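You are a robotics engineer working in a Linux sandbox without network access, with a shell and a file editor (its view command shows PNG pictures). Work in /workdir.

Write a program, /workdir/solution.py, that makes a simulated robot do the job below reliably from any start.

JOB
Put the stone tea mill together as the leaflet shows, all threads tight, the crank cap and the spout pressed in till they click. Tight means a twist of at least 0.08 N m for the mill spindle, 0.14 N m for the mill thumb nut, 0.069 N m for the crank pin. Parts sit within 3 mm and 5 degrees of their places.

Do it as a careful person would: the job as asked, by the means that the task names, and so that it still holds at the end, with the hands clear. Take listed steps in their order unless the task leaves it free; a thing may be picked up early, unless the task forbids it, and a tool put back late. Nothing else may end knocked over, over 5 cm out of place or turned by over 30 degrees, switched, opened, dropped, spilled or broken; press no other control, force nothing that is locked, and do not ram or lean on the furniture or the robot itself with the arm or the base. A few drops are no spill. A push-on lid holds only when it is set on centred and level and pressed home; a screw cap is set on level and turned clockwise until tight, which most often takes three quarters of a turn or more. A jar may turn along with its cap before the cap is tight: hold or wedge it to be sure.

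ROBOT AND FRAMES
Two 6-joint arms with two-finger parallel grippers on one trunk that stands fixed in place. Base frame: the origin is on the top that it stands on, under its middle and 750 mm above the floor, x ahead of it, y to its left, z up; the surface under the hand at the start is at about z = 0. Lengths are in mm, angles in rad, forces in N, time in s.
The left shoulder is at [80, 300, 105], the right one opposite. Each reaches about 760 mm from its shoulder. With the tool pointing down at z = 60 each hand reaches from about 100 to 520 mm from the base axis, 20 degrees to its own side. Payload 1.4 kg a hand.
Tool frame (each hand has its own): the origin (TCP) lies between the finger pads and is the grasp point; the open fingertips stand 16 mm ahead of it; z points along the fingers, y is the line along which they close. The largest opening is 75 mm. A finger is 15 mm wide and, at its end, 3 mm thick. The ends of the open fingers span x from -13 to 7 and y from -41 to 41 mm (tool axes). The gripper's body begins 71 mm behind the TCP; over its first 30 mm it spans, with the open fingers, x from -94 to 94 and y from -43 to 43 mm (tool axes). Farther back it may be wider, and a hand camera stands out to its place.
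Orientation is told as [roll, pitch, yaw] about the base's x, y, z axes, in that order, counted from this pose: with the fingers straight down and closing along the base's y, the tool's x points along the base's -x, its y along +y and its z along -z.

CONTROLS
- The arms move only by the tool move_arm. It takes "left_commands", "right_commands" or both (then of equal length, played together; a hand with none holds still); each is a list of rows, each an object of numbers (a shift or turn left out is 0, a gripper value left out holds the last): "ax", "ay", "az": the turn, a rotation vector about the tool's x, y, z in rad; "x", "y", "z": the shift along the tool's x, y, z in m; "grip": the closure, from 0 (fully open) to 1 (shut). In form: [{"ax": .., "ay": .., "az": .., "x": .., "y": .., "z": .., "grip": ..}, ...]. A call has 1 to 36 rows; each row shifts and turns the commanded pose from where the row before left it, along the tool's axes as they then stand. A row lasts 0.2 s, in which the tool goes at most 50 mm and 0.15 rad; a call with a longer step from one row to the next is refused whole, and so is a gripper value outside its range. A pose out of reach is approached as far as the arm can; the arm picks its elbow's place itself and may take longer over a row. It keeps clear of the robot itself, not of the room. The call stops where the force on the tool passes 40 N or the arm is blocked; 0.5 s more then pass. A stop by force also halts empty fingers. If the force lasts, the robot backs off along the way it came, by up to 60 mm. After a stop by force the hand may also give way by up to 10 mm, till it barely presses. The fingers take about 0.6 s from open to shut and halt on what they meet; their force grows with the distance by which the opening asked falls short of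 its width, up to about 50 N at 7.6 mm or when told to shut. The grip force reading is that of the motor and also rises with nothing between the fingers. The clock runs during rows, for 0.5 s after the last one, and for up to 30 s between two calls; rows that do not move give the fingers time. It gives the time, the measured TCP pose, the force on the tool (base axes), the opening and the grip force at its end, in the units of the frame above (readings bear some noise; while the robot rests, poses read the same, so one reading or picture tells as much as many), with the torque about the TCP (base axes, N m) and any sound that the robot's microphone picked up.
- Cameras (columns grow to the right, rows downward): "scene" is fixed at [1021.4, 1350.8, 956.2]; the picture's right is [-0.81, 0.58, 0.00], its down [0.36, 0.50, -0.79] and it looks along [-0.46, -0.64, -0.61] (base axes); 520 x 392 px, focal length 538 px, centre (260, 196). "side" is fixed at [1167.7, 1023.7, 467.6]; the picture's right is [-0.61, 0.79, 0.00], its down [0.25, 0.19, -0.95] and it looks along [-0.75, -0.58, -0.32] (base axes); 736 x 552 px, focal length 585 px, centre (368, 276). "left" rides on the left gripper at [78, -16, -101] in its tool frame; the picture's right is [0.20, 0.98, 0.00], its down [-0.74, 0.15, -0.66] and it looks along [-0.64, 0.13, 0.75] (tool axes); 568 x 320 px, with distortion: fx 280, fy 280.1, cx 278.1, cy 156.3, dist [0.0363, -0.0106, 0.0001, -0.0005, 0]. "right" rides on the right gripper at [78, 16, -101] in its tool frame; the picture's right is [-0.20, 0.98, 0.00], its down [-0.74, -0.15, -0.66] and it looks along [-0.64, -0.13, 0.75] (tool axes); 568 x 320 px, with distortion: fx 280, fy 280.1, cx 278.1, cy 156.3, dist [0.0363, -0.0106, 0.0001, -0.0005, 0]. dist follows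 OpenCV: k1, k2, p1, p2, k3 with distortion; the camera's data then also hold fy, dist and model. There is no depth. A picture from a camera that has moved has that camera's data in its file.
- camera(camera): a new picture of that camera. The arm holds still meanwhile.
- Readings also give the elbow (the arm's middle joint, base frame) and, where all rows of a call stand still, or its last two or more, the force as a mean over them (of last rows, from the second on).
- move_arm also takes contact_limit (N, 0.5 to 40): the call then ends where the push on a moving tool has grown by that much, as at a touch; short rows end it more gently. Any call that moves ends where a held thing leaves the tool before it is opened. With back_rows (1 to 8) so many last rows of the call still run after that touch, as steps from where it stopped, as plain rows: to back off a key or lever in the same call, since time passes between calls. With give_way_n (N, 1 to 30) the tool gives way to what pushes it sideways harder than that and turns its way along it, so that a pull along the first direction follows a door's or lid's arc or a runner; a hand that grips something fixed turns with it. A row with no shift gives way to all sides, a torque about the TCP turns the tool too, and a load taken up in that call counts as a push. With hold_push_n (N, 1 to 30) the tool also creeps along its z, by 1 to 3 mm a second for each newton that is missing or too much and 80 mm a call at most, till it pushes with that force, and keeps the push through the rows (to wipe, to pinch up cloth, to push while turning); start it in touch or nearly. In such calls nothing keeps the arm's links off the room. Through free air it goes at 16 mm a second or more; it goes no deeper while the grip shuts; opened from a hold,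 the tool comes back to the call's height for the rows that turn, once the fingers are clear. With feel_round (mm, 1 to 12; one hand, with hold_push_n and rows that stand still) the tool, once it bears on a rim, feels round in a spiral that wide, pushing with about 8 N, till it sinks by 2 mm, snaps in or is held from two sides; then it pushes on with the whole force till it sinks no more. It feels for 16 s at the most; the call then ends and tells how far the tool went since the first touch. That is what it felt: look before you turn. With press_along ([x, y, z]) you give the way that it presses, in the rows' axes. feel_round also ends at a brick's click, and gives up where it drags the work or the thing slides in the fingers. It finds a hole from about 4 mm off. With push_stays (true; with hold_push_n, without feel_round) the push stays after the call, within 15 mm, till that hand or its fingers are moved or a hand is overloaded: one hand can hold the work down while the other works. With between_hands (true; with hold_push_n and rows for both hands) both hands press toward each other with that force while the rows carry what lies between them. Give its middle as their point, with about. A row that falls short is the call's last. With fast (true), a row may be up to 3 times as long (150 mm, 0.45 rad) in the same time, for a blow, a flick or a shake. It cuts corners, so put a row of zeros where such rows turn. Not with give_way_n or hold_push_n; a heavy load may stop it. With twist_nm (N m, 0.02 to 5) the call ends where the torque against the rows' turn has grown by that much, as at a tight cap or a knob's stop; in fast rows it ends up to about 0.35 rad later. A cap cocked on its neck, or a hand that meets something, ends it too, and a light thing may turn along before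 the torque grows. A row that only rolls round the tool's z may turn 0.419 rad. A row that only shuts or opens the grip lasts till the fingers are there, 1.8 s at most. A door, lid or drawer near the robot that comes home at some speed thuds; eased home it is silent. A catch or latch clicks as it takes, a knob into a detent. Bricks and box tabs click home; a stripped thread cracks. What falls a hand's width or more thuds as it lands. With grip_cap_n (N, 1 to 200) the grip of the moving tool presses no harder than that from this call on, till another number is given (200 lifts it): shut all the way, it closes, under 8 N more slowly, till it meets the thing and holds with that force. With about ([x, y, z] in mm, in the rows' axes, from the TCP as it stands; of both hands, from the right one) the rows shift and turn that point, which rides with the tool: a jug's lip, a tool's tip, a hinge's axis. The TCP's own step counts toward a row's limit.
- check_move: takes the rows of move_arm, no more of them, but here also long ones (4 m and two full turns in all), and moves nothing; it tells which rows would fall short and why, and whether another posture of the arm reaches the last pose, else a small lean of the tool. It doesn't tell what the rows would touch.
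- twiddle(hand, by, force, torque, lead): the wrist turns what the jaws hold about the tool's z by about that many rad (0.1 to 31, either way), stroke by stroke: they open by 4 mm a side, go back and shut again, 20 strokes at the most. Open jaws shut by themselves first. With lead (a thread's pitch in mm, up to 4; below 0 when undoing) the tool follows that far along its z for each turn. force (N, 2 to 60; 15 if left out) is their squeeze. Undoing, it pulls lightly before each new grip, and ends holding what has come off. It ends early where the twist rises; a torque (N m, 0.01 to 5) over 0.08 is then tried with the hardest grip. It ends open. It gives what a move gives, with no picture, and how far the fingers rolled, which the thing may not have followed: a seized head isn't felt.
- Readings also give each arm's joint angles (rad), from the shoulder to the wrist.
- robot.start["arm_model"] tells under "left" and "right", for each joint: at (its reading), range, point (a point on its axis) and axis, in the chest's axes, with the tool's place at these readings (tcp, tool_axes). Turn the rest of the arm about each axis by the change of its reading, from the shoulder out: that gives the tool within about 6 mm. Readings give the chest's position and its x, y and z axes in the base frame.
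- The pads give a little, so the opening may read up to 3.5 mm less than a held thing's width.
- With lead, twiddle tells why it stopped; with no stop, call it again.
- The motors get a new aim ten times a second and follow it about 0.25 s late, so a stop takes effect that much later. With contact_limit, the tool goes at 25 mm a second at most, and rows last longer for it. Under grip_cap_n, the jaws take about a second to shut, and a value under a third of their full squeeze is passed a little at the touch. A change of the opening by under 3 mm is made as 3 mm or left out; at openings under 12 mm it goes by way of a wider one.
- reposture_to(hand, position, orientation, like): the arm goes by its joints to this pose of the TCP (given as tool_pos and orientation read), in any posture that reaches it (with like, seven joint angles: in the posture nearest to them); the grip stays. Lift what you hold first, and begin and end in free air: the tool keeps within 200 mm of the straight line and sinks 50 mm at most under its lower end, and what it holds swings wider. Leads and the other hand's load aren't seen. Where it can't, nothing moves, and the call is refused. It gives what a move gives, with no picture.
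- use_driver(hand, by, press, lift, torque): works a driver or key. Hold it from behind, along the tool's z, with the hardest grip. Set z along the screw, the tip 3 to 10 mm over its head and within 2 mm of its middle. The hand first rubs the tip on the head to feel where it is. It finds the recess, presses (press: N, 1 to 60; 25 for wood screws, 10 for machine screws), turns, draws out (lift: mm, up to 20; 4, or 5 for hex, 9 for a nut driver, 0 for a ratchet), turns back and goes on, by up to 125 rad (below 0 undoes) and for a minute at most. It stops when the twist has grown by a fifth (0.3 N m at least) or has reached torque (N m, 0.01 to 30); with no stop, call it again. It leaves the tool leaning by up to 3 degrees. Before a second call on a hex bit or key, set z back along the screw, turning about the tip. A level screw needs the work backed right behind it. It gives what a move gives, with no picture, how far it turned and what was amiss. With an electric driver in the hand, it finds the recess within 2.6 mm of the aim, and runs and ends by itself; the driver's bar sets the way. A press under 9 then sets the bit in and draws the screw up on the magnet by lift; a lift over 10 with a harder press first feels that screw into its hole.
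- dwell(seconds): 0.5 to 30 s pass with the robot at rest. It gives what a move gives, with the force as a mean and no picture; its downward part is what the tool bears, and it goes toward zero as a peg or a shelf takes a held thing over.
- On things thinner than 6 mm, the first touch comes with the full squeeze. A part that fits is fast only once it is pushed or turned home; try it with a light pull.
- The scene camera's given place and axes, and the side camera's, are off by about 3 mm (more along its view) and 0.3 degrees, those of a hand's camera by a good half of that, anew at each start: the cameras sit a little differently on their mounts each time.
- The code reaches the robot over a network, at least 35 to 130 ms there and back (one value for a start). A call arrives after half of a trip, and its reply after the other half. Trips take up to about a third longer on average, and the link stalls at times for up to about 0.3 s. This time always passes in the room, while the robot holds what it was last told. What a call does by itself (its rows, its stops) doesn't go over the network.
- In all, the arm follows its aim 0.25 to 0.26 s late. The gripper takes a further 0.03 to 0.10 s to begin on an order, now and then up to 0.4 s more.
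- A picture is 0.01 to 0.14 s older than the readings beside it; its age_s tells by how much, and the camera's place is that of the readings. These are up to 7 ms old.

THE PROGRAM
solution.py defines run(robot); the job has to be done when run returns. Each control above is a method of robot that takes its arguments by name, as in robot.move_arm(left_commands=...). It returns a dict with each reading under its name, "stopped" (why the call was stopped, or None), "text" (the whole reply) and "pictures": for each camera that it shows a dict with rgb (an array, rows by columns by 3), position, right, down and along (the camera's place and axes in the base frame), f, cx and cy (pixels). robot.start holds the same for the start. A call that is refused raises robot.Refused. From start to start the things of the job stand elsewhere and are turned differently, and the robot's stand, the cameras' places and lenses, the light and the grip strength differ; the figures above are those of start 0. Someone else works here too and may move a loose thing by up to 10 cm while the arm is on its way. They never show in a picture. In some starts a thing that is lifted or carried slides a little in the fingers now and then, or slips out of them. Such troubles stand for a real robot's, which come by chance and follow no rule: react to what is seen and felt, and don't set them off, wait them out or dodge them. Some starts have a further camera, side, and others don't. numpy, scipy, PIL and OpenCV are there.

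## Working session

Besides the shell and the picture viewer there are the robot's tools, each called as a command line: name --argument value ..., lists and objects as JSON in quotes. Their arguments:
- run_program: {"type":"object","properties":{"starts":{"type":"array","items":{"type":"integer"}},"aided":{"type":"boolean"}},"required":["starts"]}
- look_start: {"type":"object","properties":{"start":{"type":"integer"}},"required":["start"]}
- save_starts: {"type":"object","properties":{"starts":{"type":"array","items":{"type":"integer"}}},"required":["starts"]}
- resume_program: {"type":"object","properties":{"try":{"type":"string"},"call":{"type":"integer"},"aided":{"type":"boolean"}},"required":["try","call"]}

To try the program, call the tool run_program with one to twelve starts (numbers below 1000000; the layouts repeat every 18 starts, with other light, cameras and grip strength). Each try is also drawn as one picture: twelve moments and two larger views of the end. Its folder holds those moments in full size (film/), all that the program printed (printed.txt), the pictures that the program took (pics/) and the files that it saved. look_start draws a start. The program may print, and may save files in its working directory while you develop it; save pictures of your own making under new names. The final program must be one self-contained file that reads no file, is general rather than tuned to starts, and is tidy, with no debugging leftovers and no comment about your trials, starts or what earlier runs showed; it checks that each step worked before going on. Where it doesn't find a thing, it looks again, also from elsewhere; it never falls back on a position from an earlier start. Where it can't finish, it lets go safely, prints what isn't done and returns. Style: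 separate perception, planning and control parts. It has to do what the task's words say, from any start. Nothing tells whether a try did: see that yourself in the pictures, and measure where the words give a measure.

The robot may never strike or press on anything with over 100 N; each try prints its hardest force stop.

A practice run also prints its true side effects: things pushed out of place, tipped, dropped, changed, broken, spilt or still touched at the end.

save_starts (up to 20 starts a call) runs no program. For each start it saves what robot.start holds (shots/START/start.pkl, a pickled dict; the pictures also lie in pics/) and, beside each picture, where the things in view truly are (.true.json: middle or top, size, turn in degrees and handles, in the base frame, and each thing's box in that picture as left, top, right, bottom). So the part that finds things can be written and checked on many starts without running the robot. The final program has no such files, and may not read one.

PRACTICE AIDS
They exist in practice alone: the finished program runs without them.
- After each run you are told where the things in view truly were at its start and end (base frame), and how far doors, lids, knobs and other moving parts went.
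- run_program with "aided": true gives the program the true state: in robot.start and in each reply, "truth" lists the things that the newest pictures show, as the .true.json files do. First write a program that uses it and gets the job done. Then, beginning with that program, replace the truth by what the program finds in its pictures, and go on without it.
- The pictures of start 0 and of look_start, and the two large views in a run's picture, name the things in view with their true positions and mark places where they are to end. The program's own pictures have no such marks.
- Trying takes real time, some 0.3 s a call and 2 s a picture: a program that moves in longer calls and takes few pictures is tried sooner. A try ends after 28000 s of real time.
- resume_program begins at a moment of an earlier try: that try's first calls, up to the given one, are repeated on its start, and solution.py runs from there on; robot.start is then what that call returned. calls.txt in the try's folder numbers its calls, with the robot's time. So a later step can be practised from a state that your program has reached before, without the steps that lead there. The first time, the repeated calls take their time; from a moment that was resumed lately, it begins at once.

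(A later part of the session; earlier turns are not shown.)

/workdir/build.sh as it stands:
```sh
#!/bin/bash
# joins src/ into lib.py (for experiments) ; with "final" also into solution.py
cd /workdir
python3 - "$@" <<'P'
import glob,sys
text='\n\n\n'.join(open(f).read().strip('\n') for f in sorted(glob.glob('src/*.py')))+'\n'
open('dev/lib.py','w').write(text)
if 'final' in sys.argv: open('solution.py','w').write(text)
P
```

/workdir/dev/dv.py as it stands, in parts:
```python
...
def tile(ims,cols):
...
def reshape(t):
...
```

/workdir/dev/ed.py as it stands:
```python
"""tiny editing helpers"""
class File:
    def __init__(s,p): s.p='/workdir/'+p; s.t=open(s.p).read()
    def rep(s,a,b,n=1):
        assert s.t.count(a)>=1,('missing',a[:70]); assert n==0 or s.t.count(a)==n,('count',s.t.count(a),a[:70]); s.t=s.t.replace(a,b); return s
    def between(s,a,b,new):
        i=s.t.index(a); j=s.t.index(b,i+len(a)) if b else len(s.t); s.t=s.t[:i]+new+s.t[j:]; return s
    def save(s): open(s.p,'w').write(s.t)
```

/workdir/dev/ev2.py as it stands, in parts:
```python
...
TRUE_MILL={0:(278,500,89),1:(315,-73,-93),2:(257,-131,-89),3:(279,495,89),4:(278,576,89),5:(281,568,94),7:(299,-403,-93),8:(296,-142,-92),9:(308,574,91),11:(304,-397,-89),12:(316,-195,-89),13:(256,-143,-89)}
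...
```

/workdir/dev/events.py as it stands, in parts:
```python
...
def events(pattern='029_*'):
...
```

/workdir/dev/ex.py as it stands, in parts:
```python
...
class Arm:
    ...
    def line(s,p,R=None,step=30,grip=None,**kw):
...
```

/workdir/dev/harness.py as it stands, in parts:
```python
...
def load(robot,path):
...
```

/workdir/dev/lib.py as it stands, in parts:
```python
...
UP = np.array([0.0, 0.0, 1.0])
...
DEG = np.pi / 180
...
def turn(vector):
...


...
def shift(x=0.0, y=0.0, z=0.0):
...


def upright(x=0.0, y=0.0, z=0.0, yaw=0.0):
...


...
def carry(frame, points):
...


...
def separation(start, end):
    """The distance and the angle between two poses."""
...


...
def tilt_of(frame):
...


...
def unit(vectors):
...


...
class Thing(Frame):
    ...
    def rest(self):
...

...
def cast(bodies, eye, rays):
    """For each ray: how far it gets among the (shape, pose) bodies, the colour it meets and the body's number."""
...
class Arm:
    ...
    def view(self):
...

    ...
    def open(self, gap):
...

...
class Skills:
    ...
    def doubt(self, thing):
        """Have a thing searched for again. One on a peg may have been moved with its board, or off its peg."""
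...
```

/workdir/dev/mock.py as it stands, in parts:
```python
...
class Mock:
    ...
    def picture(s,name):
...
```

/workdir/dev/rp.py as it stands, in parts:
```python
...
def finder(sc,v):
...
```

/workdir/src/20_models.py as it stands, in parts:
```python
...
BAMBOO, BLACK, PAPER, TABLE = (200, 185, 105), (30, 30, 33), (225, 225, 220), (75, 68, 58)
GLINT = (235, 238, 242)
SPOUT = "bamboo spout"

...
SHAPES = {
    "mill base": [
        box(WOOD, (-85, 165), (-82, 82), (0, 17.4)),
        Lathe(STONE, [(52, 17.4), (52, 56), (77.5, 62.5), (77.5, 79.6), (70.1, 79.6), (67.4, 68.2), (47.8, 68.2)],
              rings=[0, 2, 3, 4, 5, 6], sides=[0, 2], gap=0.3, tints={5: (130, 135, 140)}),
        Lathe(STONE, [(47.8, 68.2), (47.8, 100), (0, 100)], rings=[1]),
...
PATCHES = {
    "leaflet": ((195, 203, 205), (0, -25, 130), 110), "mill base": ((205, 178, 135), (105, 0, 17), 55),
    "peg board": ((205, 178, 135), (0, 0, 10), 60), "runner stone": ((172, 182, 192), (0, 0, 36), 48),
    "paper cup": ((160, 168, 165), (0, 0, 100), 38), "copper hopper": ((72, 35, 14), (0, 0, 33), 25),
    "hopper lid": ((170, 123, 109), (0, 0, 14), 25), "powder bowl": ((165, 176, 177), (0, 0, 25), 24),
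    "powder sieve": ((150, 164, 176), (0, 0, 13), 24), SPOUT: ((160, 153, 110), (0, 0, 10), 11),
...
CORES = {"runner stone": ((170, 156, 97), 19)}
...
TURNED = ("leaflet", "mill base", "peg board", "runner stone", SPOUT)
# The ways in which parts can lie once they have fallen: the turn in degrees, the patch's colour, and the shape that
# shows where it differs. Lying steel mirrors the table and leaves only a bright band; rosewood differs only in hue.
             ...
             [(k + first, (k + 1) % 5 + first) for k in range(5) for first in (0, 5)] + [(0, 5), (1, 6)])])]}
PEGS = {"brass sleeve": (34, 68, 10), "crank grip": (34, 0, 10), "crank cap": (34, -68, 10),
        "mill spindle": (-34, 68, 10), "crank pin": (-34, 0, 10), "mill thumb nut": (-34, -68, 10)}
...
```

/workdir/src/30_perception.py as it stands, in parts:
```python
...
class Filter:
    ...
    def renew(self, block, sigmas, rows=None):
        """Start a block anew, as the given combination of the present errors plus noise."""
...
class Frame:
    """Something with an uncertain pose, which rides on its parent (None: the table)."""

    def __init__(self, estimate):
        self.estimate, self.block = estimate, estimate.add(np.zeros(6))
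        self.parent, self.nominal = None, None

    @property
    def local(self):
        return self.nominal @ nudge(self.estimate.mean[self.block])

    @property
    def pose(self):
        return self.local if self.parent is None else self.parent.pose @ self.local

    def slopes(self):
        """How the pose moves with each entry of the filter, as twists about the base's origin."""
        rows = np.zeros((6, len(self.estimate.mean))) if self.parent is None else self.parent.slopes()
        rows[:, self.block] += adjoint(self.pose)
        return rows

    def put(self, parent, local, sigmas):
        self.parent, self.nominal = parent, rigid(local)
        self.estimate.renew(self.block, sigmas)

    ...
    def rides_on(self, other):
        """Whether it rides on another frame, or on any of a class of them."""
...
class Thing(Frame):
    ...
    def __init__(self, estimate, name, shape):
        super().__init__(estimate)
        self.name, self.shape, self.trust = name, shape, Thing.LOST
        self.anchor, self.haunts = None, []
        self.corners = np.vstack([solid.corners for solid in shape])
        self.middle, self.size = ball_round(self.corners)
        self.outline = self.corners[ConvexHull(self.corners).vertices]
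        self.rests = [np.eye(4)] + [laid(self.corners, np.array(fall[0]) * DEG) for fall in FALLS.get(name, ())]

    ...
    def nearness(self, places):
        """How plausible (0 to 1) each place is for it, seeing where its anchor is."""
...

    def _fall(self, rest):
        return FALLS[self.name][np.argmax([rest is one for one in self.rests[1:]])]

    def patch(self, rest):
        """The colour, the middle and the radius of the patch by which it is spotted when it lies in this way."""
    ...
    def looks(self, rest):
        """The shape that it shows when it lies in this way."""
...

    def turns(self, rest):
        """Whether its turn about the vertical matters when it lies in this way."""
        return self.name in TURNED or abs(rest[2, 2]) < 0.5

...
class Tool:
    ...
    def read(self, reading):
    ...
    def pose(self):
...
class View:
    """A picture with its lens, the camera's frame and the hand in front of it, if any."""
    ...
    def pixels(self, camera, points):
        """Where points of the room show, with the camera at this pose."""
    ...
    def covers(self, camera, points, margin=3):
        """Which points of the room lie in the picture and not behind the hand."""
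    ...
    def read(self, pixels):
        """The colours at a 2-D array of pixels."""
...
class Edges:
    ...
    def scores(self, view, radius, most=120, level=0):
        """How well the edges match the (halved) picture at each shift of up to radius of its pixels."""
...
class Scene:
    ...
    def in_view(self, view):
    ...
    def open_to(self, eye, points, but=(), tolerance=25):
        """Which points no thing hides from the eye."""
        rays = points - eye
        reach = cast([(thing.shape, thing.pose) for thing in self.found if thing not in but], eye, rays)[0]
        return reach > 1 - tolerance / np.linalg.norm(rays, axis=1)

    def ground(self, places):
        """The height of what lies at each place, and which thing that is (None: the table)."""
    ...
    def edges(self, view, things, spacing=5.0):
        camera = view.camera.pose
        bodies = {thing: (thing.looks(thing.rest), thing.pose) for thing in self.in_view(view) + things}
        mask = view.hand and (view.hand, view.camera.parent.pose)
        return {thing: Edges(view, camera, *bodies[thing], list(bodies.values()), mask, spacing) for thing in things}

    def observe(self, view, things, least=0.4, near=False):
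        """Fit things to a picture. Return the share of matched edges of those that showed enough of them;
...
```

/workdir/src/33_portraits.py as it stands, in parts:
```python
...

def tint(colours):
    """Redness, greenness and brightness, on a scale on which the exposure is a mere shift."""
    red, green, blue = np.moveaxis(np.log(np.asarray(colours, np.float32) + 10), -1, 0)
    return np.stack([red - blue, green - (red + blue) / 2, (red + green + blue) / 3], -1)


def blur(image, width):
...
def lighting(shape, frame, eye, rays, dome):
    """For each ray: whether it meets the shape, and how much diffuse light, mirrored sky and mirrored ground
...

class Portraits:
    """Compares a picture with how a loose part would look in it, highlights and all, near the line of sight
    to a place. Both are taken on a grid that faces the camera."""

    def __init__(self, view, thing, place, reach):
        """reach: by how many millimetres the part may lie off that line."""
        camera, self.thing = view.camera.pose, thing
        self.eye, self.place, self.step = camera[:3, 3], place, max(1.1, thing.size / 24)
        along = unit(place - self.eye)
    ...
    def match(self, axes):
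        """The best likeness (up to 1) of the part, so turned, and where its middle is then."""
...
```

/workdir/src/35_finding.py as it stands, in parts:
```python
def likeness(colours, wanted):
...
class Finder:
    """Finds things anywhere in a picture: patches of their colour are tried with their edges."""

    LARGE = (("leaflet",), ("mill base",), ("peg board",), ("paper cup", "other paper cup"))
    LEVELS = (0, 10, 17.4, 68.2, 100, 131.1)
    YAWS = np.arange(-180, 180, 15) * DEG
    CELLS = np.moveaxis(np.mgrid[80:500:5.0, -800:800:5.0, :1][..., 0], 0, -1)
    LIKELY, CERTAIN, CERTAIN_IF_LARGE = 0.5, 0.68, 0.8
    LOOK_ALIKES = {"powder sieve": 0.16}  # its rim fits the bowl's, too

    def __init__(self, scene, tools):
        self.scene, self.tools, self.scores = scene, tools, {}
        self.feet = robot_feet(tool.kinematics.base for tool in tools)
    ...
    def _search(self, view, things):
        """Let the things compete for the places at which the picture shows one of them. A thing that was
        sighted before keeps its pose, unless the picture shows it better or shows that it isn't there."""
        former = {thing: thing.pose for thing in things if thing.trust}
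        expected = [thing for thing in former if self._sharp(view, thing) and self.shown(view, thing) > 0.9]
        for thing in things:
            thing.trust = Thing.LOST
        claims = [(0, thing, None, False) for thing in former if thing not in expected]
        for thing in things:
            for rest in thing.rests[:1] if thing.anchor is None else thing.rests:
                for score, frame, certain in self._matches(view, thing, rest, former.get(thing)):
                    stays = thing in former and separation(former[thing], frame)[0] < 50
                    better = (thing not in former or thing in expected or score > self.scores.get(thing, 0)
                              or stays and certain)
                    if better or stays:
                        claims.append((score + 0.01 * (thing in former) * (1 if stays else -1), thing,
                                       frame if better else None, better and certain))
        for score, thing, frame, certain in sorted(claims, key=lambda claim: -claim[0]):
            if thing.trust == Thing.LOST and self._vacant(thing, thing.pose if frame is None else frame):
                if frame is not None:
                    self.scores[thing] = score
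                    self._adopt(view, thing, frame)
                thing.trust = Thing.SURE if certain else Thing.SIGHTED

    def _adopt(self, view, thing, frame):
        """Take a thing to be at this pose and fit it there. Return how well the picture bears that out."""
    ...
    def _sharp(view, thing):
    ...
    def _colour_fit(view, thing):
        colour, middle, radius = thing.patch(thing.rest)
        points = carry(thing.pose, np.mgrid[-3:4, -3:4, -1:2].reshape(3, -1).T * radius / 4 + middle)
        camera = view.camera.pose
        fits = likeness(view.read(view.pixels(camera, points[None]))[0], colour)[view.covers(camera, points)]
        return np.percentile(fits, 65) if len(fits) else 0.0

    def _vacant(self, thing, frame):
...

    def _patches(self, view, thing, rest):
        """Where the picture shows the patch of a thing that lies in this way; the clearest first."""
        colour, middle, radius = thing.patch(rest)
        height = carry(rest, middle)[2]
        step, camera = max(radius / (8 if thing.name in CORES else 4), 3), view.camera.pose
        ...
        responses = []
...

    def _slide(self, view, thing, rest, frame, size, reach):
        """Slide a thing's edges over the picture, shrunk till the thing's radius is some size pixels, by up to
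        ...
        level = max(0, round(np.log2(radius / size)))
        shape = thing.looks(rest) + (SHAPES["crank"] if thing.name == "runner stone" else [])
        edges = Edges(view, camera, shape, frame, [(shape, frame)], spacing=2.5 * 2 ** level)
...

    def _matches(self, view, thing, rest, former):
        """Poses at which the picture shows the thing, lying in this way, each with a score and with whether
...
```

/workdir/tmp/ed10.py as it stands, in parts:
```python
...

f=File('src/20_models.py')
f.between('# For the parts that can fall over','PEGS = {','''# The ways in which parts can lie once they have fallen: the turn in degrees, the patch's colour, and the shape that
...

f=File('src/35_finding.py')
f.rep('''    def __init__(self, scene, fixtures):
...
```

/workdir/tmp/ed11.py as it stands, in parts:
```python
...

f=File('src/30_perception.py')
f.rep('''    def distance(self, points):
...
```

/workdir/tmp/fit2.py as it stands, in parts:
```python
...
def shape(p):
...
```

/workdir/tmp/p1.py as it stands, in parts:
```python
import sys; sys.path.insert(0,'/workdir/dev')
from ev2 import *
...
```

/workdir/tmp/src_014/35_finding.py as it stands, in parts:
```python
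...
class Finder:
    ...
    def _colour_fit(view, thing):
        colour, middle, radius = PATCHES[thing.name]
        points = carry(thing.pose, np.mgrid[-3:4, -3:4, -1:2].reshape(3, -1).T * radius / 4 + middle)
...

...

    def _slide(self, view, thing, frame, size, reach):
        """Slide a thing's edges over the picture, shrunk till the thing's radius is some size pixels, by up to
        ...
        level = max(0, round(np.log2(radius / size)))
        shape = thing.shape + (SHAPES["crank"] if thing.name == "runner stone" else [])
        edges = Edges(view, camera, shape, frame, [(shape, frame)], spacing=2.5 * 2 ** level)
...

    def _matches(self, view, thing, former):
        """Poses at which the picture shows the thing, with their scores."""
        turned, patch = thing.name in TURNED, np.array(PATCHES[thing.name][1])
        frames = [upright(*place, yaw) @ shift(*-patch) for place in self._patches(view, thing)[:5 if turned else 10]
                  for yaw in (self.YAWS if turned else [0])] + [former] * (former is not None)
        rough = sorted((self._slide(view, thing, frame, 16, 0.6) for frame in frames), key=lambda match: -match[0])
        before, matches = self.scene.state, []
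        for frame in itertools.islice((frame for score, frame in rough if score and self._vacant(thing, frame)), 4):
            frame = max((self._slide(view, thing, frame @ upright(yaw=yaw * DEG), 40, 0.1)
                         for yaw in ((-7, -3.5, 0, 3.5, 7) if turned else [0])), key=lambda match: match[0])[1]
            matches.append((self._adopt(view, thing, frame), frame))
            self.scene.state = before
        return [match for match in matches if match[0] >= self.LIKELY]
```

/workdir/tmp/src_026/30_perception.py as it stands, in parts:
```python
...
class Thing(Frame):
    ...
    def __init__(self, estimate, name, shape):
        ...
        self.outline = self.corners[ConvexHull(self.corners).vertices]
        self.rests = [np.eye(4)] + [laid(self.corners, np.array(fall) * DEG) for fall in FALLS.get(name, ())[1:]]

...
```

View /workdir/tmp/a.png

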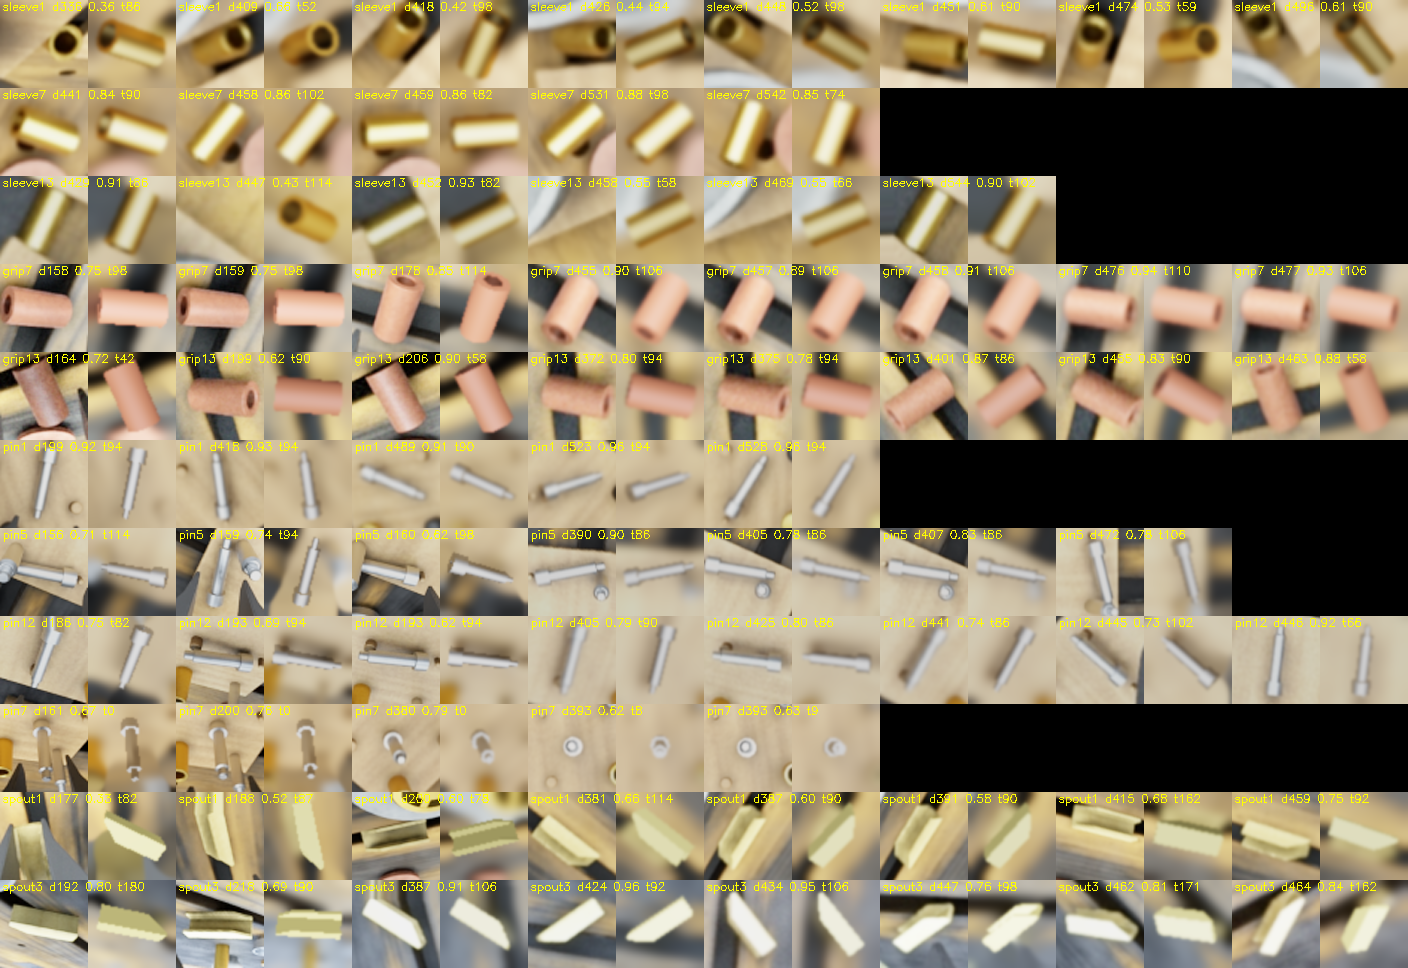

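```bash
cd /workdir; cat > tmp/e1.py <<'E'
import sys; sys.path.insert(0,'/workdir/dev')
from ed import File
# ---- models
f=File('src/20_models.py')
f.rep("GLINT = (235, 238, 242)\n","")
f.between("# The ways in which parts can lie once","PEGS = {",'''# The ways in which parts can lie once they have fallen, as turns in degrees.
FALLS = {"mill spindle": [(0, 90, 0)], "brass sleeve": [(0, 90, 0)], "mill thumb nut": [(0, 90, 0), (0, 180, 0)],
         "crank pin": [(0, 94, 0)], "crank grip": [(0, 90, 0)], "crank cap": [(0, 90, 0), (0, 180, 0)],
         "copper hopper": [(0, 82, 0)], SPOUT: [(90, 0, 0), (-90, 0, 0), (180, 0, 0)]}
# How these parts take the light: the matt colour, that of the highlights, the share in which they mirror what is
# round them, and how much their tops bulge.
FINISHES = {
    "mill spindle": ((0, 0, 0), (260, 265, 280), (0.7, 0.68, 0.67), 0),
    "crank pin": ((0, 0, 0), (260, 265, 280), (0.7, 0.68, 0.67), 0),
    "brass sleeve": ((0, 0, 0), (280, 260, 180), (0.8, 0.55, 0.18), 0),
    "mill thumb nut": ((0, 0, 0), (280, 260, 180), (0.8, 0.55, 0.18), 0.4),
    "crank grip": ((190, 105, 78), (15, 20, 30), (0, 0, 0), 0),
    "crank cap": ((24, 24, 25), (66, 72, 82), (0.15, 0.15, 0.15), 0.4),
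    "copper hopper": ((0, 0, 0), (240, 150, 100), (0.65, 0.3, 0.13), 0),
    SPOUT: ((250, 235, 130), (20, 25, 30), (0, 0, 0), 0)}
''')
f.save()
f=File('src/33_portraits.py'); f.between('SILVERY','def tint',''); f.save()
# ---- perception
f=File('src/30_perception.py')
f.rep("np.array(fall[0]) * DEG","np.array(fall) * DEG")
f.between("    def _fall(self, rest):","    def turns(self","")
f.rep("(thing.looks(thing.rest), thing.pose)","(thing.shape, thing.pose)")
f.save()
# ---- finding
f=File('src/35_finding.py')
f.rep('''            for rest in thing.rests[:1] if thing.anchor is None else thing.rests:
                for score, frame, certain in self._matches(view, thing, rest, former.get(thing)):
                    stays = thing in former and separation(former[thing], frame)[0] < 50
                    better = (thing not in former or thing in expected or score > self.scores.get(thing, 0)
                              or stays and certain)
                    if better or stays:
                        claims.append((score + 0.01 * (thing in former) * (1 if stays else -1), thing,
                                       frame if better else None, better and certain))
''','''            find = self._strays if thing.astray else self._matches
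            for score, frame, certain in find(view, thing, former.get(thing)):
                stays = thing in former and separation(former[thing], frame)[0] < 50
                better = (thing not in former or thing in expected or score > self.scores.get(thing, 0)
                          or stays and certain)
                if better or stays:
                    claims.append((score + 0.01 * (thing in former) * (1 if stays else -1), thing,
                                   frame if better else None, better and certain))
''')
f.rep("colour, middle, radius = thing.patch(thing.rest)","colour, middle, radius = PATCHES[thing.name]")
f.between("    def _patches(self","    def _slide",'''    def _spots(self, view, thing, height, radius, respond):
        """The places, at this height over what bears them, where a response to the picture peaks; the clearest
        first. respond is given the colours on a level grid, where they show, and the grid's step."""
        step, camera = max(radius / (8 if thing.name in CORES else 4), 3), view.camera.pose
        grid = np.mgrid[-60 - radius:700 + radius:step, -1050:1050:step, height:height + 1]
        grid = np.moveaxis(grid[..., 0], 0, -1)
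        response = respond(view.read(view.pixels(camera, grid)), view.covers(camera, grid), step) * thing.nearness(grid)
        peaks = (response == cv2.dilate(response, np.ones((5, 5)))) & (response > 0.06)
        eye, levels = camera[:3, 3], np.array([0] if thing.anchor is None else self.LEVELS)
        rays = grid[peaks][np.argsort(-response[peaks])[:150 if thing.astray else 40], None] - eye
        places = (eye + rays * (1 - levels / (eye[2] - height))[:, None]).reshape(-1, 3)
        borne = np.abs(self.scene.ground(places)[0] + height - places[:, 2]) < 2
        return places[borne & self.scene.open_to(eye, places, tolerance=radius)]

    def _patches(self, view, thing):
        """Where the picture shows the patch of a standing thing."""
        def respond(colours, covered, step):
            responses = []
            for wanted, size in [(colour, radius)] + ([CORES[thing.name]] if thing.name in CORES else []):
                like = likeness(colours, wanted) * covered
                responses.append(np.maximum(blur(like, 0.55 * size / step) - 0.8 * blur(like, 1.4 * size / step), 0))
            return np.prod(responses, 0) ** (1 / len(responses))

        colour, middle, radius = PATCHES[thing.name]
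        return self._spots(view, thing, middle[2], radius, respond)

    def _blots(self, view, thing):
        """Where the picture shows anything of a thing's size that differs from what is round it."""
        def respond(colours, covered, step):
            usual = cv2.medianBlur(colours.astype(np.uint8), 2 * int((1.6 * radius + 10) / step) + 1)
            odd = np.tanh(np.linalg.norm(tint(colours) - tint(usual), axis=-1) / 0.2) * covered
            return np.maximum(blur(odd, 0.35 * thing.size / step) - 0.5 * blur(odd, thing.size / step), 0)

        radius = PATCHES[thing.name][2]
        return self._spots(view, thing, radius, radius, respond)

''')
f.rep("def _slide(self, view, thing, rest, frame, size, reach):","def _slide(self, view, thing, frame, size, reach):")
f.rep("thing.looks(rest) + (SHAPES","thing.shape + (SHAPES")
f.between("    def _matches(self",None,'''    def _matches(self, view, thing, former):
        """Poses at which the picture shows the thing standing, each with a score and with whether it is
        beyond doubt."""
        yaws, swings, count = [0], [0], 10
        if thing.name in TURNED:
            yaws, swings, count = self.YAWS, np.linspace(-7, 7, 5) * DEG, 5
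        frames = [upright(*place, yaw) @ shift(*-np.array(PATCHES[thing.name][1]))
                  for place in self._patches(view, thing)[:count] for yaw in yaws]
        if former is not None and former[2, 2] > 0.8:
            frames.append(former)
        slide, before, matches = partial(self._slide, view, thing), self.scene.state, []
        rough = sorted((slide(frame, 16, 0.6) for frame in frames), key=lambda match: -match[0])
        for frame in itertools.islice((frame for score, frame in rough if score and self._vacant(thing, frame)), 4):
            outline, frame = max((slide(frame @ upright(yaw=swing), 40, 0.1) for swing in swings),
                                 key=lambda match: match[0])
            fit = self._adopt(view, thing, frame) - 0.25 * (1 - thing.nearness(frame[:3, 3]))
            fit -= 0.4 * max(0.5 - outline, 0)
            if fit >= self.LIKELY:
                score = fit + 0.4 * (max(outline, 0.5) - 0.7) - self.LOOK_ALIKES.get(thing.name, 0)
                certain = fit >= (self.CERTAIN_IF_LARGE if thing.size > 100 else self.CERTAIN)
                matches.append((score, frame, certain and self._sharp(view, thing)))
            self.scene.state = before
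        return matches
''')
f.save()
f=File('src/30_perception.py')
f.rep('''    def put(self, parent, local, sigmas):
        if isinstance(self.parent, Tool):''','''    @property
    def astray(self):
        """Whether it may lie in any way, having left a hand or a peg."""
        return self.anchor is not None and self.name in FALLS

    def put(self, parent, local, sigmas):
        if isinstance(self.parent, Tool):''')
f.save()
E
python3 tmp/e1.py; ./build.sh
cat > dev/ev3.py <<'E'
"""all drop events: per view the true place (or None if hidden)"""
from ev2 import *
import events as EV
def dump(run,n):
    sc,cam,hand,rgb,focal,centre,lens=pickle.load(open(f'/workdir/keep/{run}/d/{n:04d}.pkl','rb'))
    v=View(dict(rgb=rgb,f=focal[0],fy=focal[1],cx=centre[0]+.5,cy=centre[1]+.5,dist=lens),cam,hand); renew(sc); return sc,v
def build():
    out=[]
    for e in EV.events():
        if e['p'] is None: continue
        part=e['name'].split()[-1]
        if e['name'] not in FALLS: continue
        rows=[]
        for n in e['scans'][:40]:
            if not os.path.exists(f"/workdir/keep/{e['run']}/d/{n:04d}.pkl"): continue
            sc,v=dump(e['run'],n); C=v.camera.pose; x,y,yaw=TRUE_MILL[int(e['run'].split('start')[1])%18]
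            if not v.hand: continue
            q=np.array(e['p'],float)+(carry(sc['mill base'].pose,(40,0,0))-(x,y,0))*(1,1,0); sc[e['name']].trust=0
            vis=v.covers(C,q[None],15)[0] and sc.open_to(C[:3,3],q[None]+(0,0,3),tolerance=8)[0]; d=np.linalg.norm(q-C[:3,3])
            rows.append((n,q,d,bool(vis)))
        good=[r for r in rows if r[3] and r[2]<600]; bad=[r for r in rows if not r[3]]
        for r in good[:4]+bad[:1]: out.append((f"{part}{e['run'][9:]}@{e['lo']}",e['run'],e['name'],*r))
    return out
P='/workdir/keep/ev3.pkl'
if not os.path.exists(P): pickle.dump(build(),open(P,'wb'))
ROWS=pickle.load(open(P,'rb'))
def setup(row):
    key,run,name,n,q,d,vis=row; sc,v=dump(run,n); t=sc[name]; t.trust=0
    sc.observe(v,[x for x in sc.in_view(v) if x.trust==2 and not x.rides_on(Tool)],.5)
    if t.anchor is None: t.anchor=q
    return sc,v,finder(sc,v),t
def off(v,p,q):
    eye=v.camera.pose[:3,3]; return np.linalg.norm(np.cross(p-q,unit(q-eye)),axis=-1)
E
cat > tmp/p3.py <<'E'
import sys; sys.path.insert(0,'/workdir/dev')
from ev3 import *
def job(row):
    sc,v,F,t=setup(row); pl=F._blots(v,t); e=off(v,pl,row[4]); ok=e<.5*t.size+6
    return row[0],(int(ok.argmax()) if ok.any() else -1),len(pl)
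rows=[r for r in ROWS if r[6]]; print(len(ROWS),len(rows))
with Pool(2) as Q: R=Q.map(job,rows)
for k,g in itertools.groupby(R,lambda r:r[0]): print(k,*[r[1] for r in g],end='; ')
print(); k=np.array([r[1] for r in R]); print([np.mean((k>=0)&(k<n)).round(2) for n in (1,3,6,10,15,25,200)],np.mean([r[2] for r in R]))
E
time OMP_NUM_THREADS=1 python3 tmp/p3.py
```

```text
167 143
nut0@81 3 -1 4 3; grip1@41 1; pin1@80 1 2 2 5; sleeve1@167 3 0 0 -1; spindle1@495 1 1; nut2@56 4; nut2@96 0 52; cap2@155 0; cap2@173 0; grip2@241 1; pin2@279 4 3 3; sleeve2@342 0; spindle2@419 3; hopper2@469 1 0; cap3@69 4 2 2 2; spout3@133 0; grip3@174 0; pin3@213 3; sleeve3@251 0; spout3@289 0 1 1 1; nut4@48 3 9 5 2; nut4@82 3 2 2 2; cap4@340 41 66 39; nut5@41 3 5 2; cap5@98 1 -1 1 -1; spout5@378 0; grip5@419 2; pin5@459 2 -1 0 -1; nut7@77 2; nut7@95 1; cap7@134 0; cap7@152 0; pin7@365 3 5 4; sleeve7@420 0 1 1 0; nut8@32 1 1 0; nut8@68 0; cap8@107 0; cap8@125 4 7 10 7; spout8@312 -1; grip8@354 1 3; pin8@437 4 2; sleeve8@482 1; spout8@524 0 0 0 0; spindle9@91 -1; hopper9@129 0; nut9@229 8; nut9@247 6; cap9@287 -1 11 -1 -1; spout9@469 0; sleeve11@63 0; spout11@101 0; spindle11@139 1 2 2 1; hopper11@188 2; nut11@383 5 1; nut11@404 1; cap11@442 1; cap11@460 8 11 0 9; nut12@79 9 6; nut12@100 2 2; cap12@145 0; cap12@163 6 3 1 4; spout12@324 0; grip12@384 0; pin12@422 1 3 2 1; sleeve12@506 -1; grip13@67 2; pin13@259 7 5; sleeve13@300 0 2 0 -1; spout13@496 -1 -1; 
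[np.float64(0.24), np.float64(0.57), np.float64(0.77), np.float64(0.85), np.float64(0.87), np.float64(0.87), np.float64(0.9)] 66.2937062937063
real	0m23.643s
user	0m35.773s
sys	0m2.500s
```

```bash
cd /workdir; cat > tmp/p4.py <<'E'
import sys; sys.path.insert(0,'/workdir/dev')
from ev3 import *
ims=[]
for row in [r for r in ROWS if r[6] and re.fullmatch('nut0@81|sleeve1@167|cap5@98|pin5@459|spout8@312|spindle9@91|cap9@287|sleeve12@506|sleeve13@300|spout13@496',r[0])]:
    sc,v,F,t=setup(row); pl=F._blots(v,t); q=row[4]; e=off(v,pl,q)
    if (e<.5*t.size+6).any(): continue
    C=v.camera.pose; im=v.rgb[:,:,::-1].copy(); im=cv2.resize(im,None,fx=3,fy=3)
    for k,p in enumerate(v.pixels(C,pl)): cv2.putText(im,str(k),tuple((p*3).astype(int).tolist()),0,.4,(0,0,255),1); cv2.circle(im,tuple((p*3).astype(int).tolist()),2,(0,0,255),-1)
    c=(v.pixels(C,q)*3).astype(int); cv2.circle(im,tuple(c.tolist()),2,(0,255,0),-1)
    im=cv2.getRectSubPix(im,(260,260),tuple(c.astype(float))); cv2.putText(im,f'{row[0]} {row[3]}',(2,12),0,.45,(0,255,255),1); ims.append(im)
cv2.imwrite('tmp/a.png',tile(ims,5))
E
OMP_NUM_THREADS=1 python3 tmp/p4.py
```

```text
(no output)
```

View /workdir/tmp/a.png

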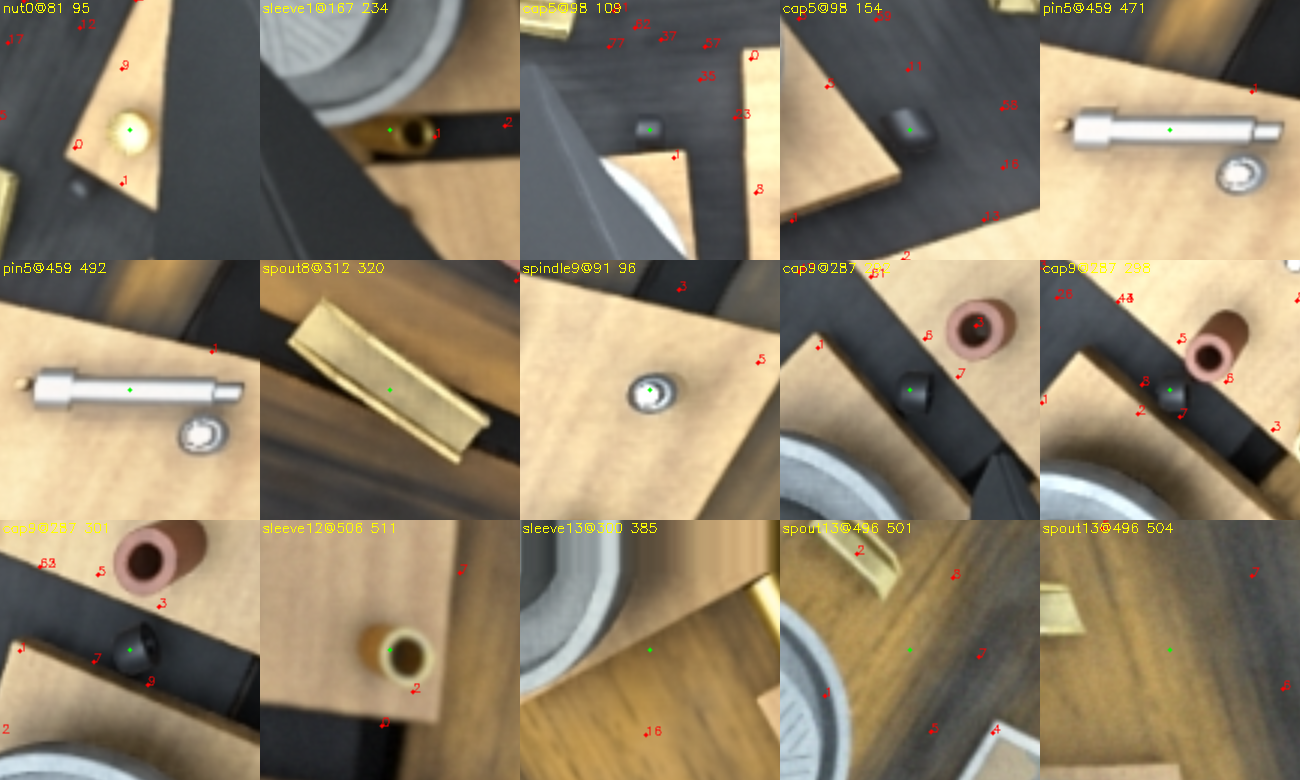

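```bash
cd /workdir; cat > tmp/e1.py <<'E'
import sys; sys.path.insert(0,'/workdir/dev')
from ed import File
f=File('src/35_finding.py')
f.between("    def _spots(self","    def _slide",'''    def _patches(self, view, thing):
        """Where the picture shows the patch of a standing thing; the clearest first."""
        colour, (*_, height), radius = PATCHES[thing.name]
        step, camera = max(radius / (8 if thing.name in CORES else 4), 3), view.camera.pose
        grid = np.mgrid[-60 - radius:700 + radius:step, -1050:1050:step, height:height + 1]
        grid = np.moveaxis(grid[..., 0], 0, -1)
        colours, covered = view.read(view.pixels(camera, grid)), view.covers(camera, grid)
        responses = []
        for wanted, size in [(colour, radius)] + ([CORES[thing.name]] if thing.name in CORES else []):
            like = likeness(colours, wanted) * covered
            responses.append(np.maximum(blur(like, 0.55 * size / step) - 0.8 * blur(like, 1.4 * size / step), 0))
        response = np.prod(responses, 0) ** (1 / len(responses)) * thing.nearness(grid)
        peaks = (response == cv2.dilate(response, np.ones((5, 5)))) & (response > 0.06)
        eye, levels = camera[:3, 3], np.array([0] if thing.anchor is None else self.LEVELS)
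        rays = grid[peaks][np.argsort(-response[peaks])[:40], None] - eye
        places = (eye + rays * (1 - levels / (eye[2] - height))[:, None]).reshape(-1, 3)
        borne = np.abs(self.scene.ground(places)[0] + height - places[:, 2]) < 2
        return places[borne & self.scene.open_to(eye, places, tolerance=radius)]

''')
f.t+='''
    def _lowered(self, view, thing, place, axes):
        """The pose of a part, so turned, whose middle lies on the line of sight to a place, where it comes to
        rest; None if that is on nothing that could bear it."""
        eye, height = view.camera.pose[:3, 3], -((thing.corners - thing.middle) @ axes[2]).min()
        ray = (place - eye) * (eye[2] - height) / max(eye[2] - place[2], 1)
        things = [other for other in self.scene.found if not other.rides_on(Tool)]
        reach, _, owner = cast([(other.shape, other.pose) for other in things], eye - height * UP, ray[None])
        if reach[0] > 1 or things[owner[0]].name in self.BEARERS:
            return pose(axes, eye + min(reach[0], 1) * ray - axes @ thing.middle)
        return None

    def _strays(self, view, thing, former):
        """Like _matches, for a small part that may lie in any way."""
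        camera, sightings = view.camera.pose, []
        tiles = np.mgrid[-30:700:70, -1015:1050:70, 15:16].reshape(3, -1).T.astype(float)
        corners = tiles[:, None] + [(x, y, 0) for x in (-20, 20) for y in (-20, 20)]
        near = (np.linalg.norm(tiles - camera[:3, 3], axis=1) < 2.2 * view.focal[0]) & (thing.nearness(tiles) > 0.03)
        for tile in tiles[view.covers(camera, corners).any(1) & near]:
            sightings += Portraits(view, thing, tile, 48).sightings()
        places = [] if former is None else [carry(former, thing.middle)]
        for _, place, axes in sorted(sightings, key=lambda one: -one[0] - 0.2 * thing.nearness(one[1])):
            frame = self._lowered(view, thing, place, axes) if len(places) < 8 else None
            if frame is not None and self._vacant(thing, frame):
                place = carry(frame, thing.middle)
                places += [place] * all(np.linalg.norm(place - other) > 8 for other in places)
        tries = [(*Portraits(view, thing, place, 5 + thing.size / 5).best(), number) for number, place in enumerate(places)]
        matches = []
        for place in places:
            portraits = Portraits(view, thing, place, 5 + thing.size / 5)
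            matches += sorted(((*portraits.match(axes), axes) for axes in lies(thing)), key=lambda one: -one[0])[:3]
        results = []
        for _, place, axes in sorted(matches, key=lambda one: -one[0] - 0.2 * thing.nearness(one[1]))[:6]:
            frame = self._lowered(view, thing, place, axes)
            if frame is not None:
                score, place, axes = climb(view, thing, carry(frame, thing.middle), axes)
                frame = self._lowered(view, thing, place, axes)
                if frame is not None and self._vacant(thing, frame):
                    results.append((score - 0.2 * (1 - thing.nearness(place)), frame, False))
        return results
'''.replace('''        tries = [(*Portraits(view, thing, place, 5 + thing.size / 5).best(), number) for number, place in enumerate(places)]
''','')
f.rep('''    LEVELS =''','''    BEARERS = ("mill base", "peg board", "runner stone", "crank")
    LEVELS =''')
f.save()
f=File('src/33_portraits.py')
f.between('class Portraits',None,'''def lies(thing, sweep=360):
    """The turns in which to try a loose part."""
    yaws = np.arange(0, sweep, 15 if thing.size > 20 else 22.5) * DEG
    return [turn(UP * yaw) @ rest[:3, :3] for rest in thing.rests for yaw in (yaws if thing.turns(rest) else [0])]


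def climb(view, thing, place, axes):
    """Shift and turn a part by ever smaller steps till its portrait is most like the picture."""
    ways = np.kron(np.eye(3)[:3 if thing.name in TURNED else 2], [[1], [-1]])
    for step in np.array([16, 8, 4, 2]) * DEG:
        portraits = Portraits(view, thing, place, 3.5)
        score, place = portraits.match(axes)
        for way in [*ways, *ways]:
            other, middle = portraits.match(axes @ turn(step * way))
            if other > score + 0.002:
                score, place, axes = other, middle, axes @ turn(step * way)
    return score, place, axes


class Portraits:
    """Compares a picture with how a loose part would look in it, highlights and all, near the line of sight
    to a place. Both are taken on a grid that faces the camera."""

    def __init__(self, view, thing, place, reach):
        """reach: by how many millimetres the part may lie off that line."""
        camera, self.thing = view.camera.pose, thing
        self.eye, self.place, step = camera[:3, 3], place, max(1.1, thing.size / 22)
        along = unit(place - self.eye)
        right = unit(np.cross(camera[:3, 1], along))
        self.axes, self.reach = step * np.array([np.cross(along, right), right]), int(reach / step)
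        half = int(thing.size / step) + 4 + self.reach
        grid = place + np.moveaxis(np.mgrid[-half:half + 1, -half:half + 1], 0, -1) @ self.axes
        self.inner = (slice(self.reach, 2 * half + 1 - self.reach),) * 2
        self.rays = unit(grid[self.inner] - self.eye)
        self.softness = np.hypot(0.5, 0.9 * np.linalg.norm(place - self.eye) / view.focal[0] / step)
        self.seen, self.covered = view.read(view.pixels(camera, grid)), view.covers(camera, grid)
        self.tints = tint(blur(self.seen, 0.5))
        self.slopes = [slope * self.covered[..., None] for slope in self._slopes(self.tints)]
        self.energy = sum((slope ** 2).sum(-1) for slope in self.slopes)

    @staticmethod
    def _slopes(tints):
        """The colour gradients along both axes, with the strong ones levelled."""
        slopes = [cv2.Sobel(tints, -1, *order) * np.float32((0.075, 0.125, 0.125)) for order in ((1, 0), (0, 1))]
        size = np.sqrt(sum((slope ** 2).sum(-1, keepdims=True) for slope in slopes) + EPS ** 2)
        return [slope / size for slope in slopes]

    def _paint(self, axes):
        """The part, so turned: the share of each pixel that it fills, its own light and the share in which it
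        mirrors the ground."""
        *colours, dome = FINISHES[self.thing.name]
        matte, gloss, mirror = np.array(colours, float)
        frame = pose(axes, self.place - axes @ self.thing.middle)
        lights = lighting(self.thing.shape, frame, self.eye, self.rays.reshape(-1, 3), dome)
        filled, shade, diffuse, sky, ground = np.split(lights.reshape(*self.rays.shape[:2], 5), 5, -1)
        return filled, shade * (diffuse * matte + sky * gloss + (1 - ground) * 130 * mirror), shade * ground * mirror

    def _scores(self, filled, lit, mirror, behind):
        """How like the picture (up to 1) a painted part is at each shift, in front of the given ground."""
        tints = tint(blur(255 * np.tanh((lit + mirror * behind) / 255) + (1 - filled) * behind, self.softness))
        slopes, weights = self._slopes(tints), np.minimum(5 * blur(filled, self.softness), 1)
        shared = sum(cv2.matchTemplate(seen, slope * weights[..., None], cv2.TM_CCORR)
                     for seen, slope in zip(self.slopes, slopes))
        own = sum((slope ** 2).sum(-1) * weights for slope in slopes).sum()
        shares = np.float32(filled / filled.sum())
        misses = [cv2.matchTemplate(self.tints[..., k].copy(), shares, cv2.TM_CCORR) - (tints * shares)[..., k].sum()
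                  for k in range(3)]
        return (2 * shared / (cv2.matchTemplate(self.energy, weights, cv2.TM_CCORR) + own)
                / (1 + ((np.stack(misses, -1) / TOL) ** 2).sum(-1)))

    def _place(self, cell):
        return self.place + (np.array(cell) - self.reach) @ self.axes

    def sightings(self):
        """The likeliest places of the part, each with its score and turn."""
        turns, grounds = lies(self.thing, 180), np.percentile(self.seen[self.covered], (20, 80), axis=0)
        scores = np.array([np.max([self._scores(*layers, ground) for ground in grounds], 0)
                           for layers in map(self._paint, turns)], np.float32)
        best = scores.max(0)
        peaks = np.argwhere((best == cv2.dilate(best, np.ones((11, 11)))) & (best > 0.35))
        return [(best[y, x], self._place((y, x)), turns[scores[:, y, x].argmax()]) for y, x in peaks]

    def match(self, axes):
        """The best score of the part, so turned, in front of what lies round the place, and where its middle
        is then."""
        (filled, lit, mirror), seen = self._paint(axes), self.seen[self.inner]
        outside = (blur(filled, 1.5) < 0.05) * self.covered[self.inner] + 1e-4
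        behind = blur(seen * outside[..., None], 3) / blur(outside, 3)[..., None]
        gain = np.clip((filled * 255 * np.arctanh(seen / 260) - mirror * behind).sum() / (lit.sum() + 1), *GAIN)
        scores = self._scores(filled, gain * lit, mirror, behind)
        cells = np.indices(scores.shape)
        near = np.abs(cells.T - np.unravel_index(scores.argmax(), scores.shape)).max(-1).T < 2
        peak = np.maximum(scores - scores.max() + 0.08, 0) * near
        return scores.max(), self._place((cells * peak).sum((1, 2)) / peak.sum())


EPS, TOL, GAIN = 0.05, (0.9, 0.3, 1.2), (0.7, 1.6)
''')
f.save()
E
python3 tmp/e1.py; ./build.sh
cat > tmp/p5.py <<'E'
import sys; sys.path.insert(0,'/workdir/dev')
from ev3 import *
STALE={('spout13@496',501),('spout13@496',504),('sleeve13@300',385)}
def job(row):
    sc,v,F,t=setup(row); t0=time.process_time(); M=F._strays(v,t,None); dt=time.process_time()-t0
    out=[(s,off(v,carry(fr,t.middle),row[4])<.3*t.size+7,fr,np.linalg.norm(carry(fr,t.middle)-row[4])) for s,fr,c in M]
    return row,max([o for o in out if o[1]],key=lambda o:o[0],default=None),max([o for o in out if not o[1]],key=lambda o:o[0],default=None),dt
if __name__=='__main__':
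    rows=[r for r in ROWS if re.match(sys.argv[1],r[0]) and (r[0],r[3]) not in STALE]
    with Pool(2) as Q: R=Q.map(job,rows,1)
    pickle.dump(R,open('/workdir/tmp/p5.pkl','wb'))
    for k,g in itertools.groupby(R,lambda r:r[0][0]):
        print(k,' | '.join(('%.0f t%.0f'%(100*a[0],tilt_of(a[2])/DEG) if a else 'MISS' if r[6] else 'hid')+(' f%.0f'%(100*b[0]) if b else '')+' BAD'*bool(a and b and b[0]>a[0]) for r,a,b,dt in g))
    vis=[x for x in R if x[0][6]]; print('wins',np.mean([bool(a and (not b or a[0]>b[0])) for r,a,b,dt in vis]),'cpu',np.mean([x[3] for x in R]))
    print('true',np.percentile([a[0] for r,a,b,dt in vis if a],[5,10,25,50,75]),'false',np.percentile([b[0] for r,a,b,dt in R if b],[50,75,90,95,100]))
E
time OMP_NUM_THREADS=1 python3 tmp/p5.py 'cap'
```

```text
cap2@155 96 t6 f71
cap2@173 96 t4 f66
cap3@69 95 t16 f71 | 92 t11 f62 | 95 t4 f76 | 95 t3 f69 | hid f65
cap4@340 78 t94 f76 | 77 t98 f84 BAD | 78 t90 f71 | hid f71
cap5@98 86 t98 f65 | 75 t92 f64 | 84 t90 f64 | 77 t90 f66 | hid f63
cap7@134 92 t8
cap7@152 96 t8 f67
cap8@107 95 t2 f66
cap8@125 84 t180 f78 | 80 t178 f69 | 86 t180 f69 | 82 t176 | hid f62
cap9@287 80 t90 f62 | 89 t86 f67 | 84 t88 f66 | 81 t90 f69 | hid f54
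cap11@442 95 t0 f63
cap11@460 90 t98 f76 | 88 t90 f74 | 86 t90 f77 | 88 t90 f69 | hid f64
cap12@145 96 t14 f67
cap12@163 81 t72 f69 | 84 t76 f75 | 86 t90 | 88 t74 | hid f87
wins 0.9705882352941176 cpu 6.791835705390245
true [0.77 0.78 0.82 0.86 0.94] false [0.69 0.71 0.76 0.79 0.87]
real	2m25.586s
user	4m46.317s
sys	0m0.182s
```

```bash
cd /workdir; time OMP_NUM_THREADS=1 python3 tmp/p5.py 'nut|sleeve|grip'
```

```text
nut0@81 MISS f66 | MISS f64 | MISS f66 | MISS f71 | hid f46
grip1@41 95 t0 f63
sleeve1@167 MISS f57 | MISS f63 | MISS f62 | MISS f64 | hid f60
nut2@56 86 t11 f75
nut2@96 84 t14 f78 | MISS f82 | hid f91
grip2@241 94 t0 f53
sleeve2@342 86 t14 f50
grip3@174 94 t0 f46
sleeve3@251 83 t2 f50
nut4@48 86 t2 f70 | 89 t4 f75 | 92 t4 f79 | 83 t9 f65 | hid f57
nut4@82 84 t16 f65 | 89 t13 f74 | 76 t88 f63 | 79 t4 | hid
nut5@41 80 t10 f78 | 80 t3 f85 BAD | 88 t6 f69 | hid f54
grip5@419 89 t0 f56
nut7@77 87 t0 f74
nut7@95 80 t17 f78
sleeve7@420 81 t98 f58 | 83 t104 f53 | 83 t94 f55 | 84 t66 | hid f46
nut8@32 87 t4 f76 | 83 t0 f65 | 84 t16 f63 | hid f72
nut8@68 85 t16 f52
grip8@354 93 t90 | 93 t90 f56
sleeve8@482 76 t8 f47
nut9@229 88 t4 f58
nut9@247 92 t8 f62
sleeve11@63 88 t0 f54
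nut11@383 88 t4 f62 | 87 t6 f64
nut11@404 89 t9 f73
nut12@79 87 t20 f67 | 80 t14 f76
nut12@100 86 t8 | 86 t6 f68
grip12@384 95 t0 f62
sleeve12@506 88 t0 f53
grip13@67 94 t86
sleeve13@300 MISS f46 | MISS f70 | MISS f45 | hid f47
wins 0.7719298245614035 cpu 7.875935441030303
true [0.79 0.8  0.83 0.86 0.89] false [0.63 0.71 0.78 0.79 0.91]
real	4m31.758s
user	8m50.696s
sys	0m0.238s
```

```bash
cd /workdir; cp tmp/p5.pkl tmp/p5a.pkl; time OMP_NUM_THREADS=1 python3 tmp/p5.py 'pin|spindle|hopper|spout'
```

```text
pin1@80 95 t92 f77 | 92 t94 f66 | 96 t86 f68 | 91 t92 f66 | hid f70
spindle1@495 74 t0 f74 | 56 t2 f65 BAD
pin2@279 72 t3 f74 BAD | MISS f75 | 82 t0 f75
spindle2@419 67 t0 f78 BAD
hopper2@469 68 t0 | 53 t6 | hid
spout3@133 86 t13 f88 BAD
pin3@213 74 t0 f69
spout3@289 MISS f85 | 83 t11 f72 | MISS f79 | MISS f82 | hid f85
spout5@378 86 t3 f86 BAD | hid f87
pin5@459 88 t88 f69 | 89 t98 f68 | 83 t96 f65 | 89 t102 f69
spout7@190 hid f86
pin7@365 80 t0 f64 | MISS f73 | MISS f73 | hid f53
spout8@312 73 t4 f68 | hid f79
pin8@437 MISS f63 | 81 t0 f74
spout8@524 91 t69 f72 | 91 t77 f86 | 92 t105 | 89 t63 | hid f79
spindle9@91 MISS f71
hopper9@129 MISS
spout9@469 84 t9
spout11@101 74 t8 f80 BAD
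spindle11@139 MISS f76 | MISS f78 | 55 t2 f56 BAD | 60 t6 f54
hopper11@188 67 t86 f51
spout12@324 80 t0 f82 BAD
pin12@422 79 t82 f64 | MISS f66 | MISS f69 | MISS f71
pin13@259 77 t2 f69 | MISS f76
wins 0.5306122448979592 cpu 18.802154649052635
true [0.56 0.62 0.73 0.82 0.89] false [0.73 0.78 0.85 0.86 0.88]
real	9m11.290s
user	18m0.226s
sys	0m0.248s
```

```bash
cd /workdir; cp tmp/p5.pkl tmp/p5b.pkl; cat > tmp/p6.py <<'E'
import sys; sys.path.insert(0,'/workdir/dev')
from ev3 import *
def pair(v,t,fr,label):
    p=carry(fr,t.middle); P=Portraits(v,t,p,0); filled,lit,mirror=P._paint(fr[:3,:3]); b=np.median(P.seen,(0,1))
    im=blur(255*np.tanh((1.1*lit+mirror*b)/255)+(1-filled)*b,P.softness)
    x=np.hstack([cv2.resize(a,(100,100),interpolation=cv2.INTER_CUBIC) for a in (P.seen,im)]); x=(255*(x.clip(0,255)/255)**.75).astype(np.uint8)[:,:,::-1].copy()
    cv2.putText(x,label,(2,10),0,.38,(0,255,255),1); return x
if __name__=='__main__':
    R=sum((pickle.load(open(f,'rb')) for f in sys.argv[2:]),[]); ims=[]
    for row,a,b,dt in R:
        if b and b[0]>float(sys.argv[1]):
            sc,v,F,t=setup(row); ims.append(pair(v,t,b[2],f'{row[0]} {row[3]} {b[0]:.2f} z{carry(b[2],t.middle)[2]:.0f}'))
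    cv2.imwrite('/workdir/tmp/a.png',tile(ims[:56],7))
E
OMP_NUM_THREADS=1 python3 tmp/p6.py 0.73 tmp/p5a.pkl tmp/p5b.pkl
```

```text
(no output)
```

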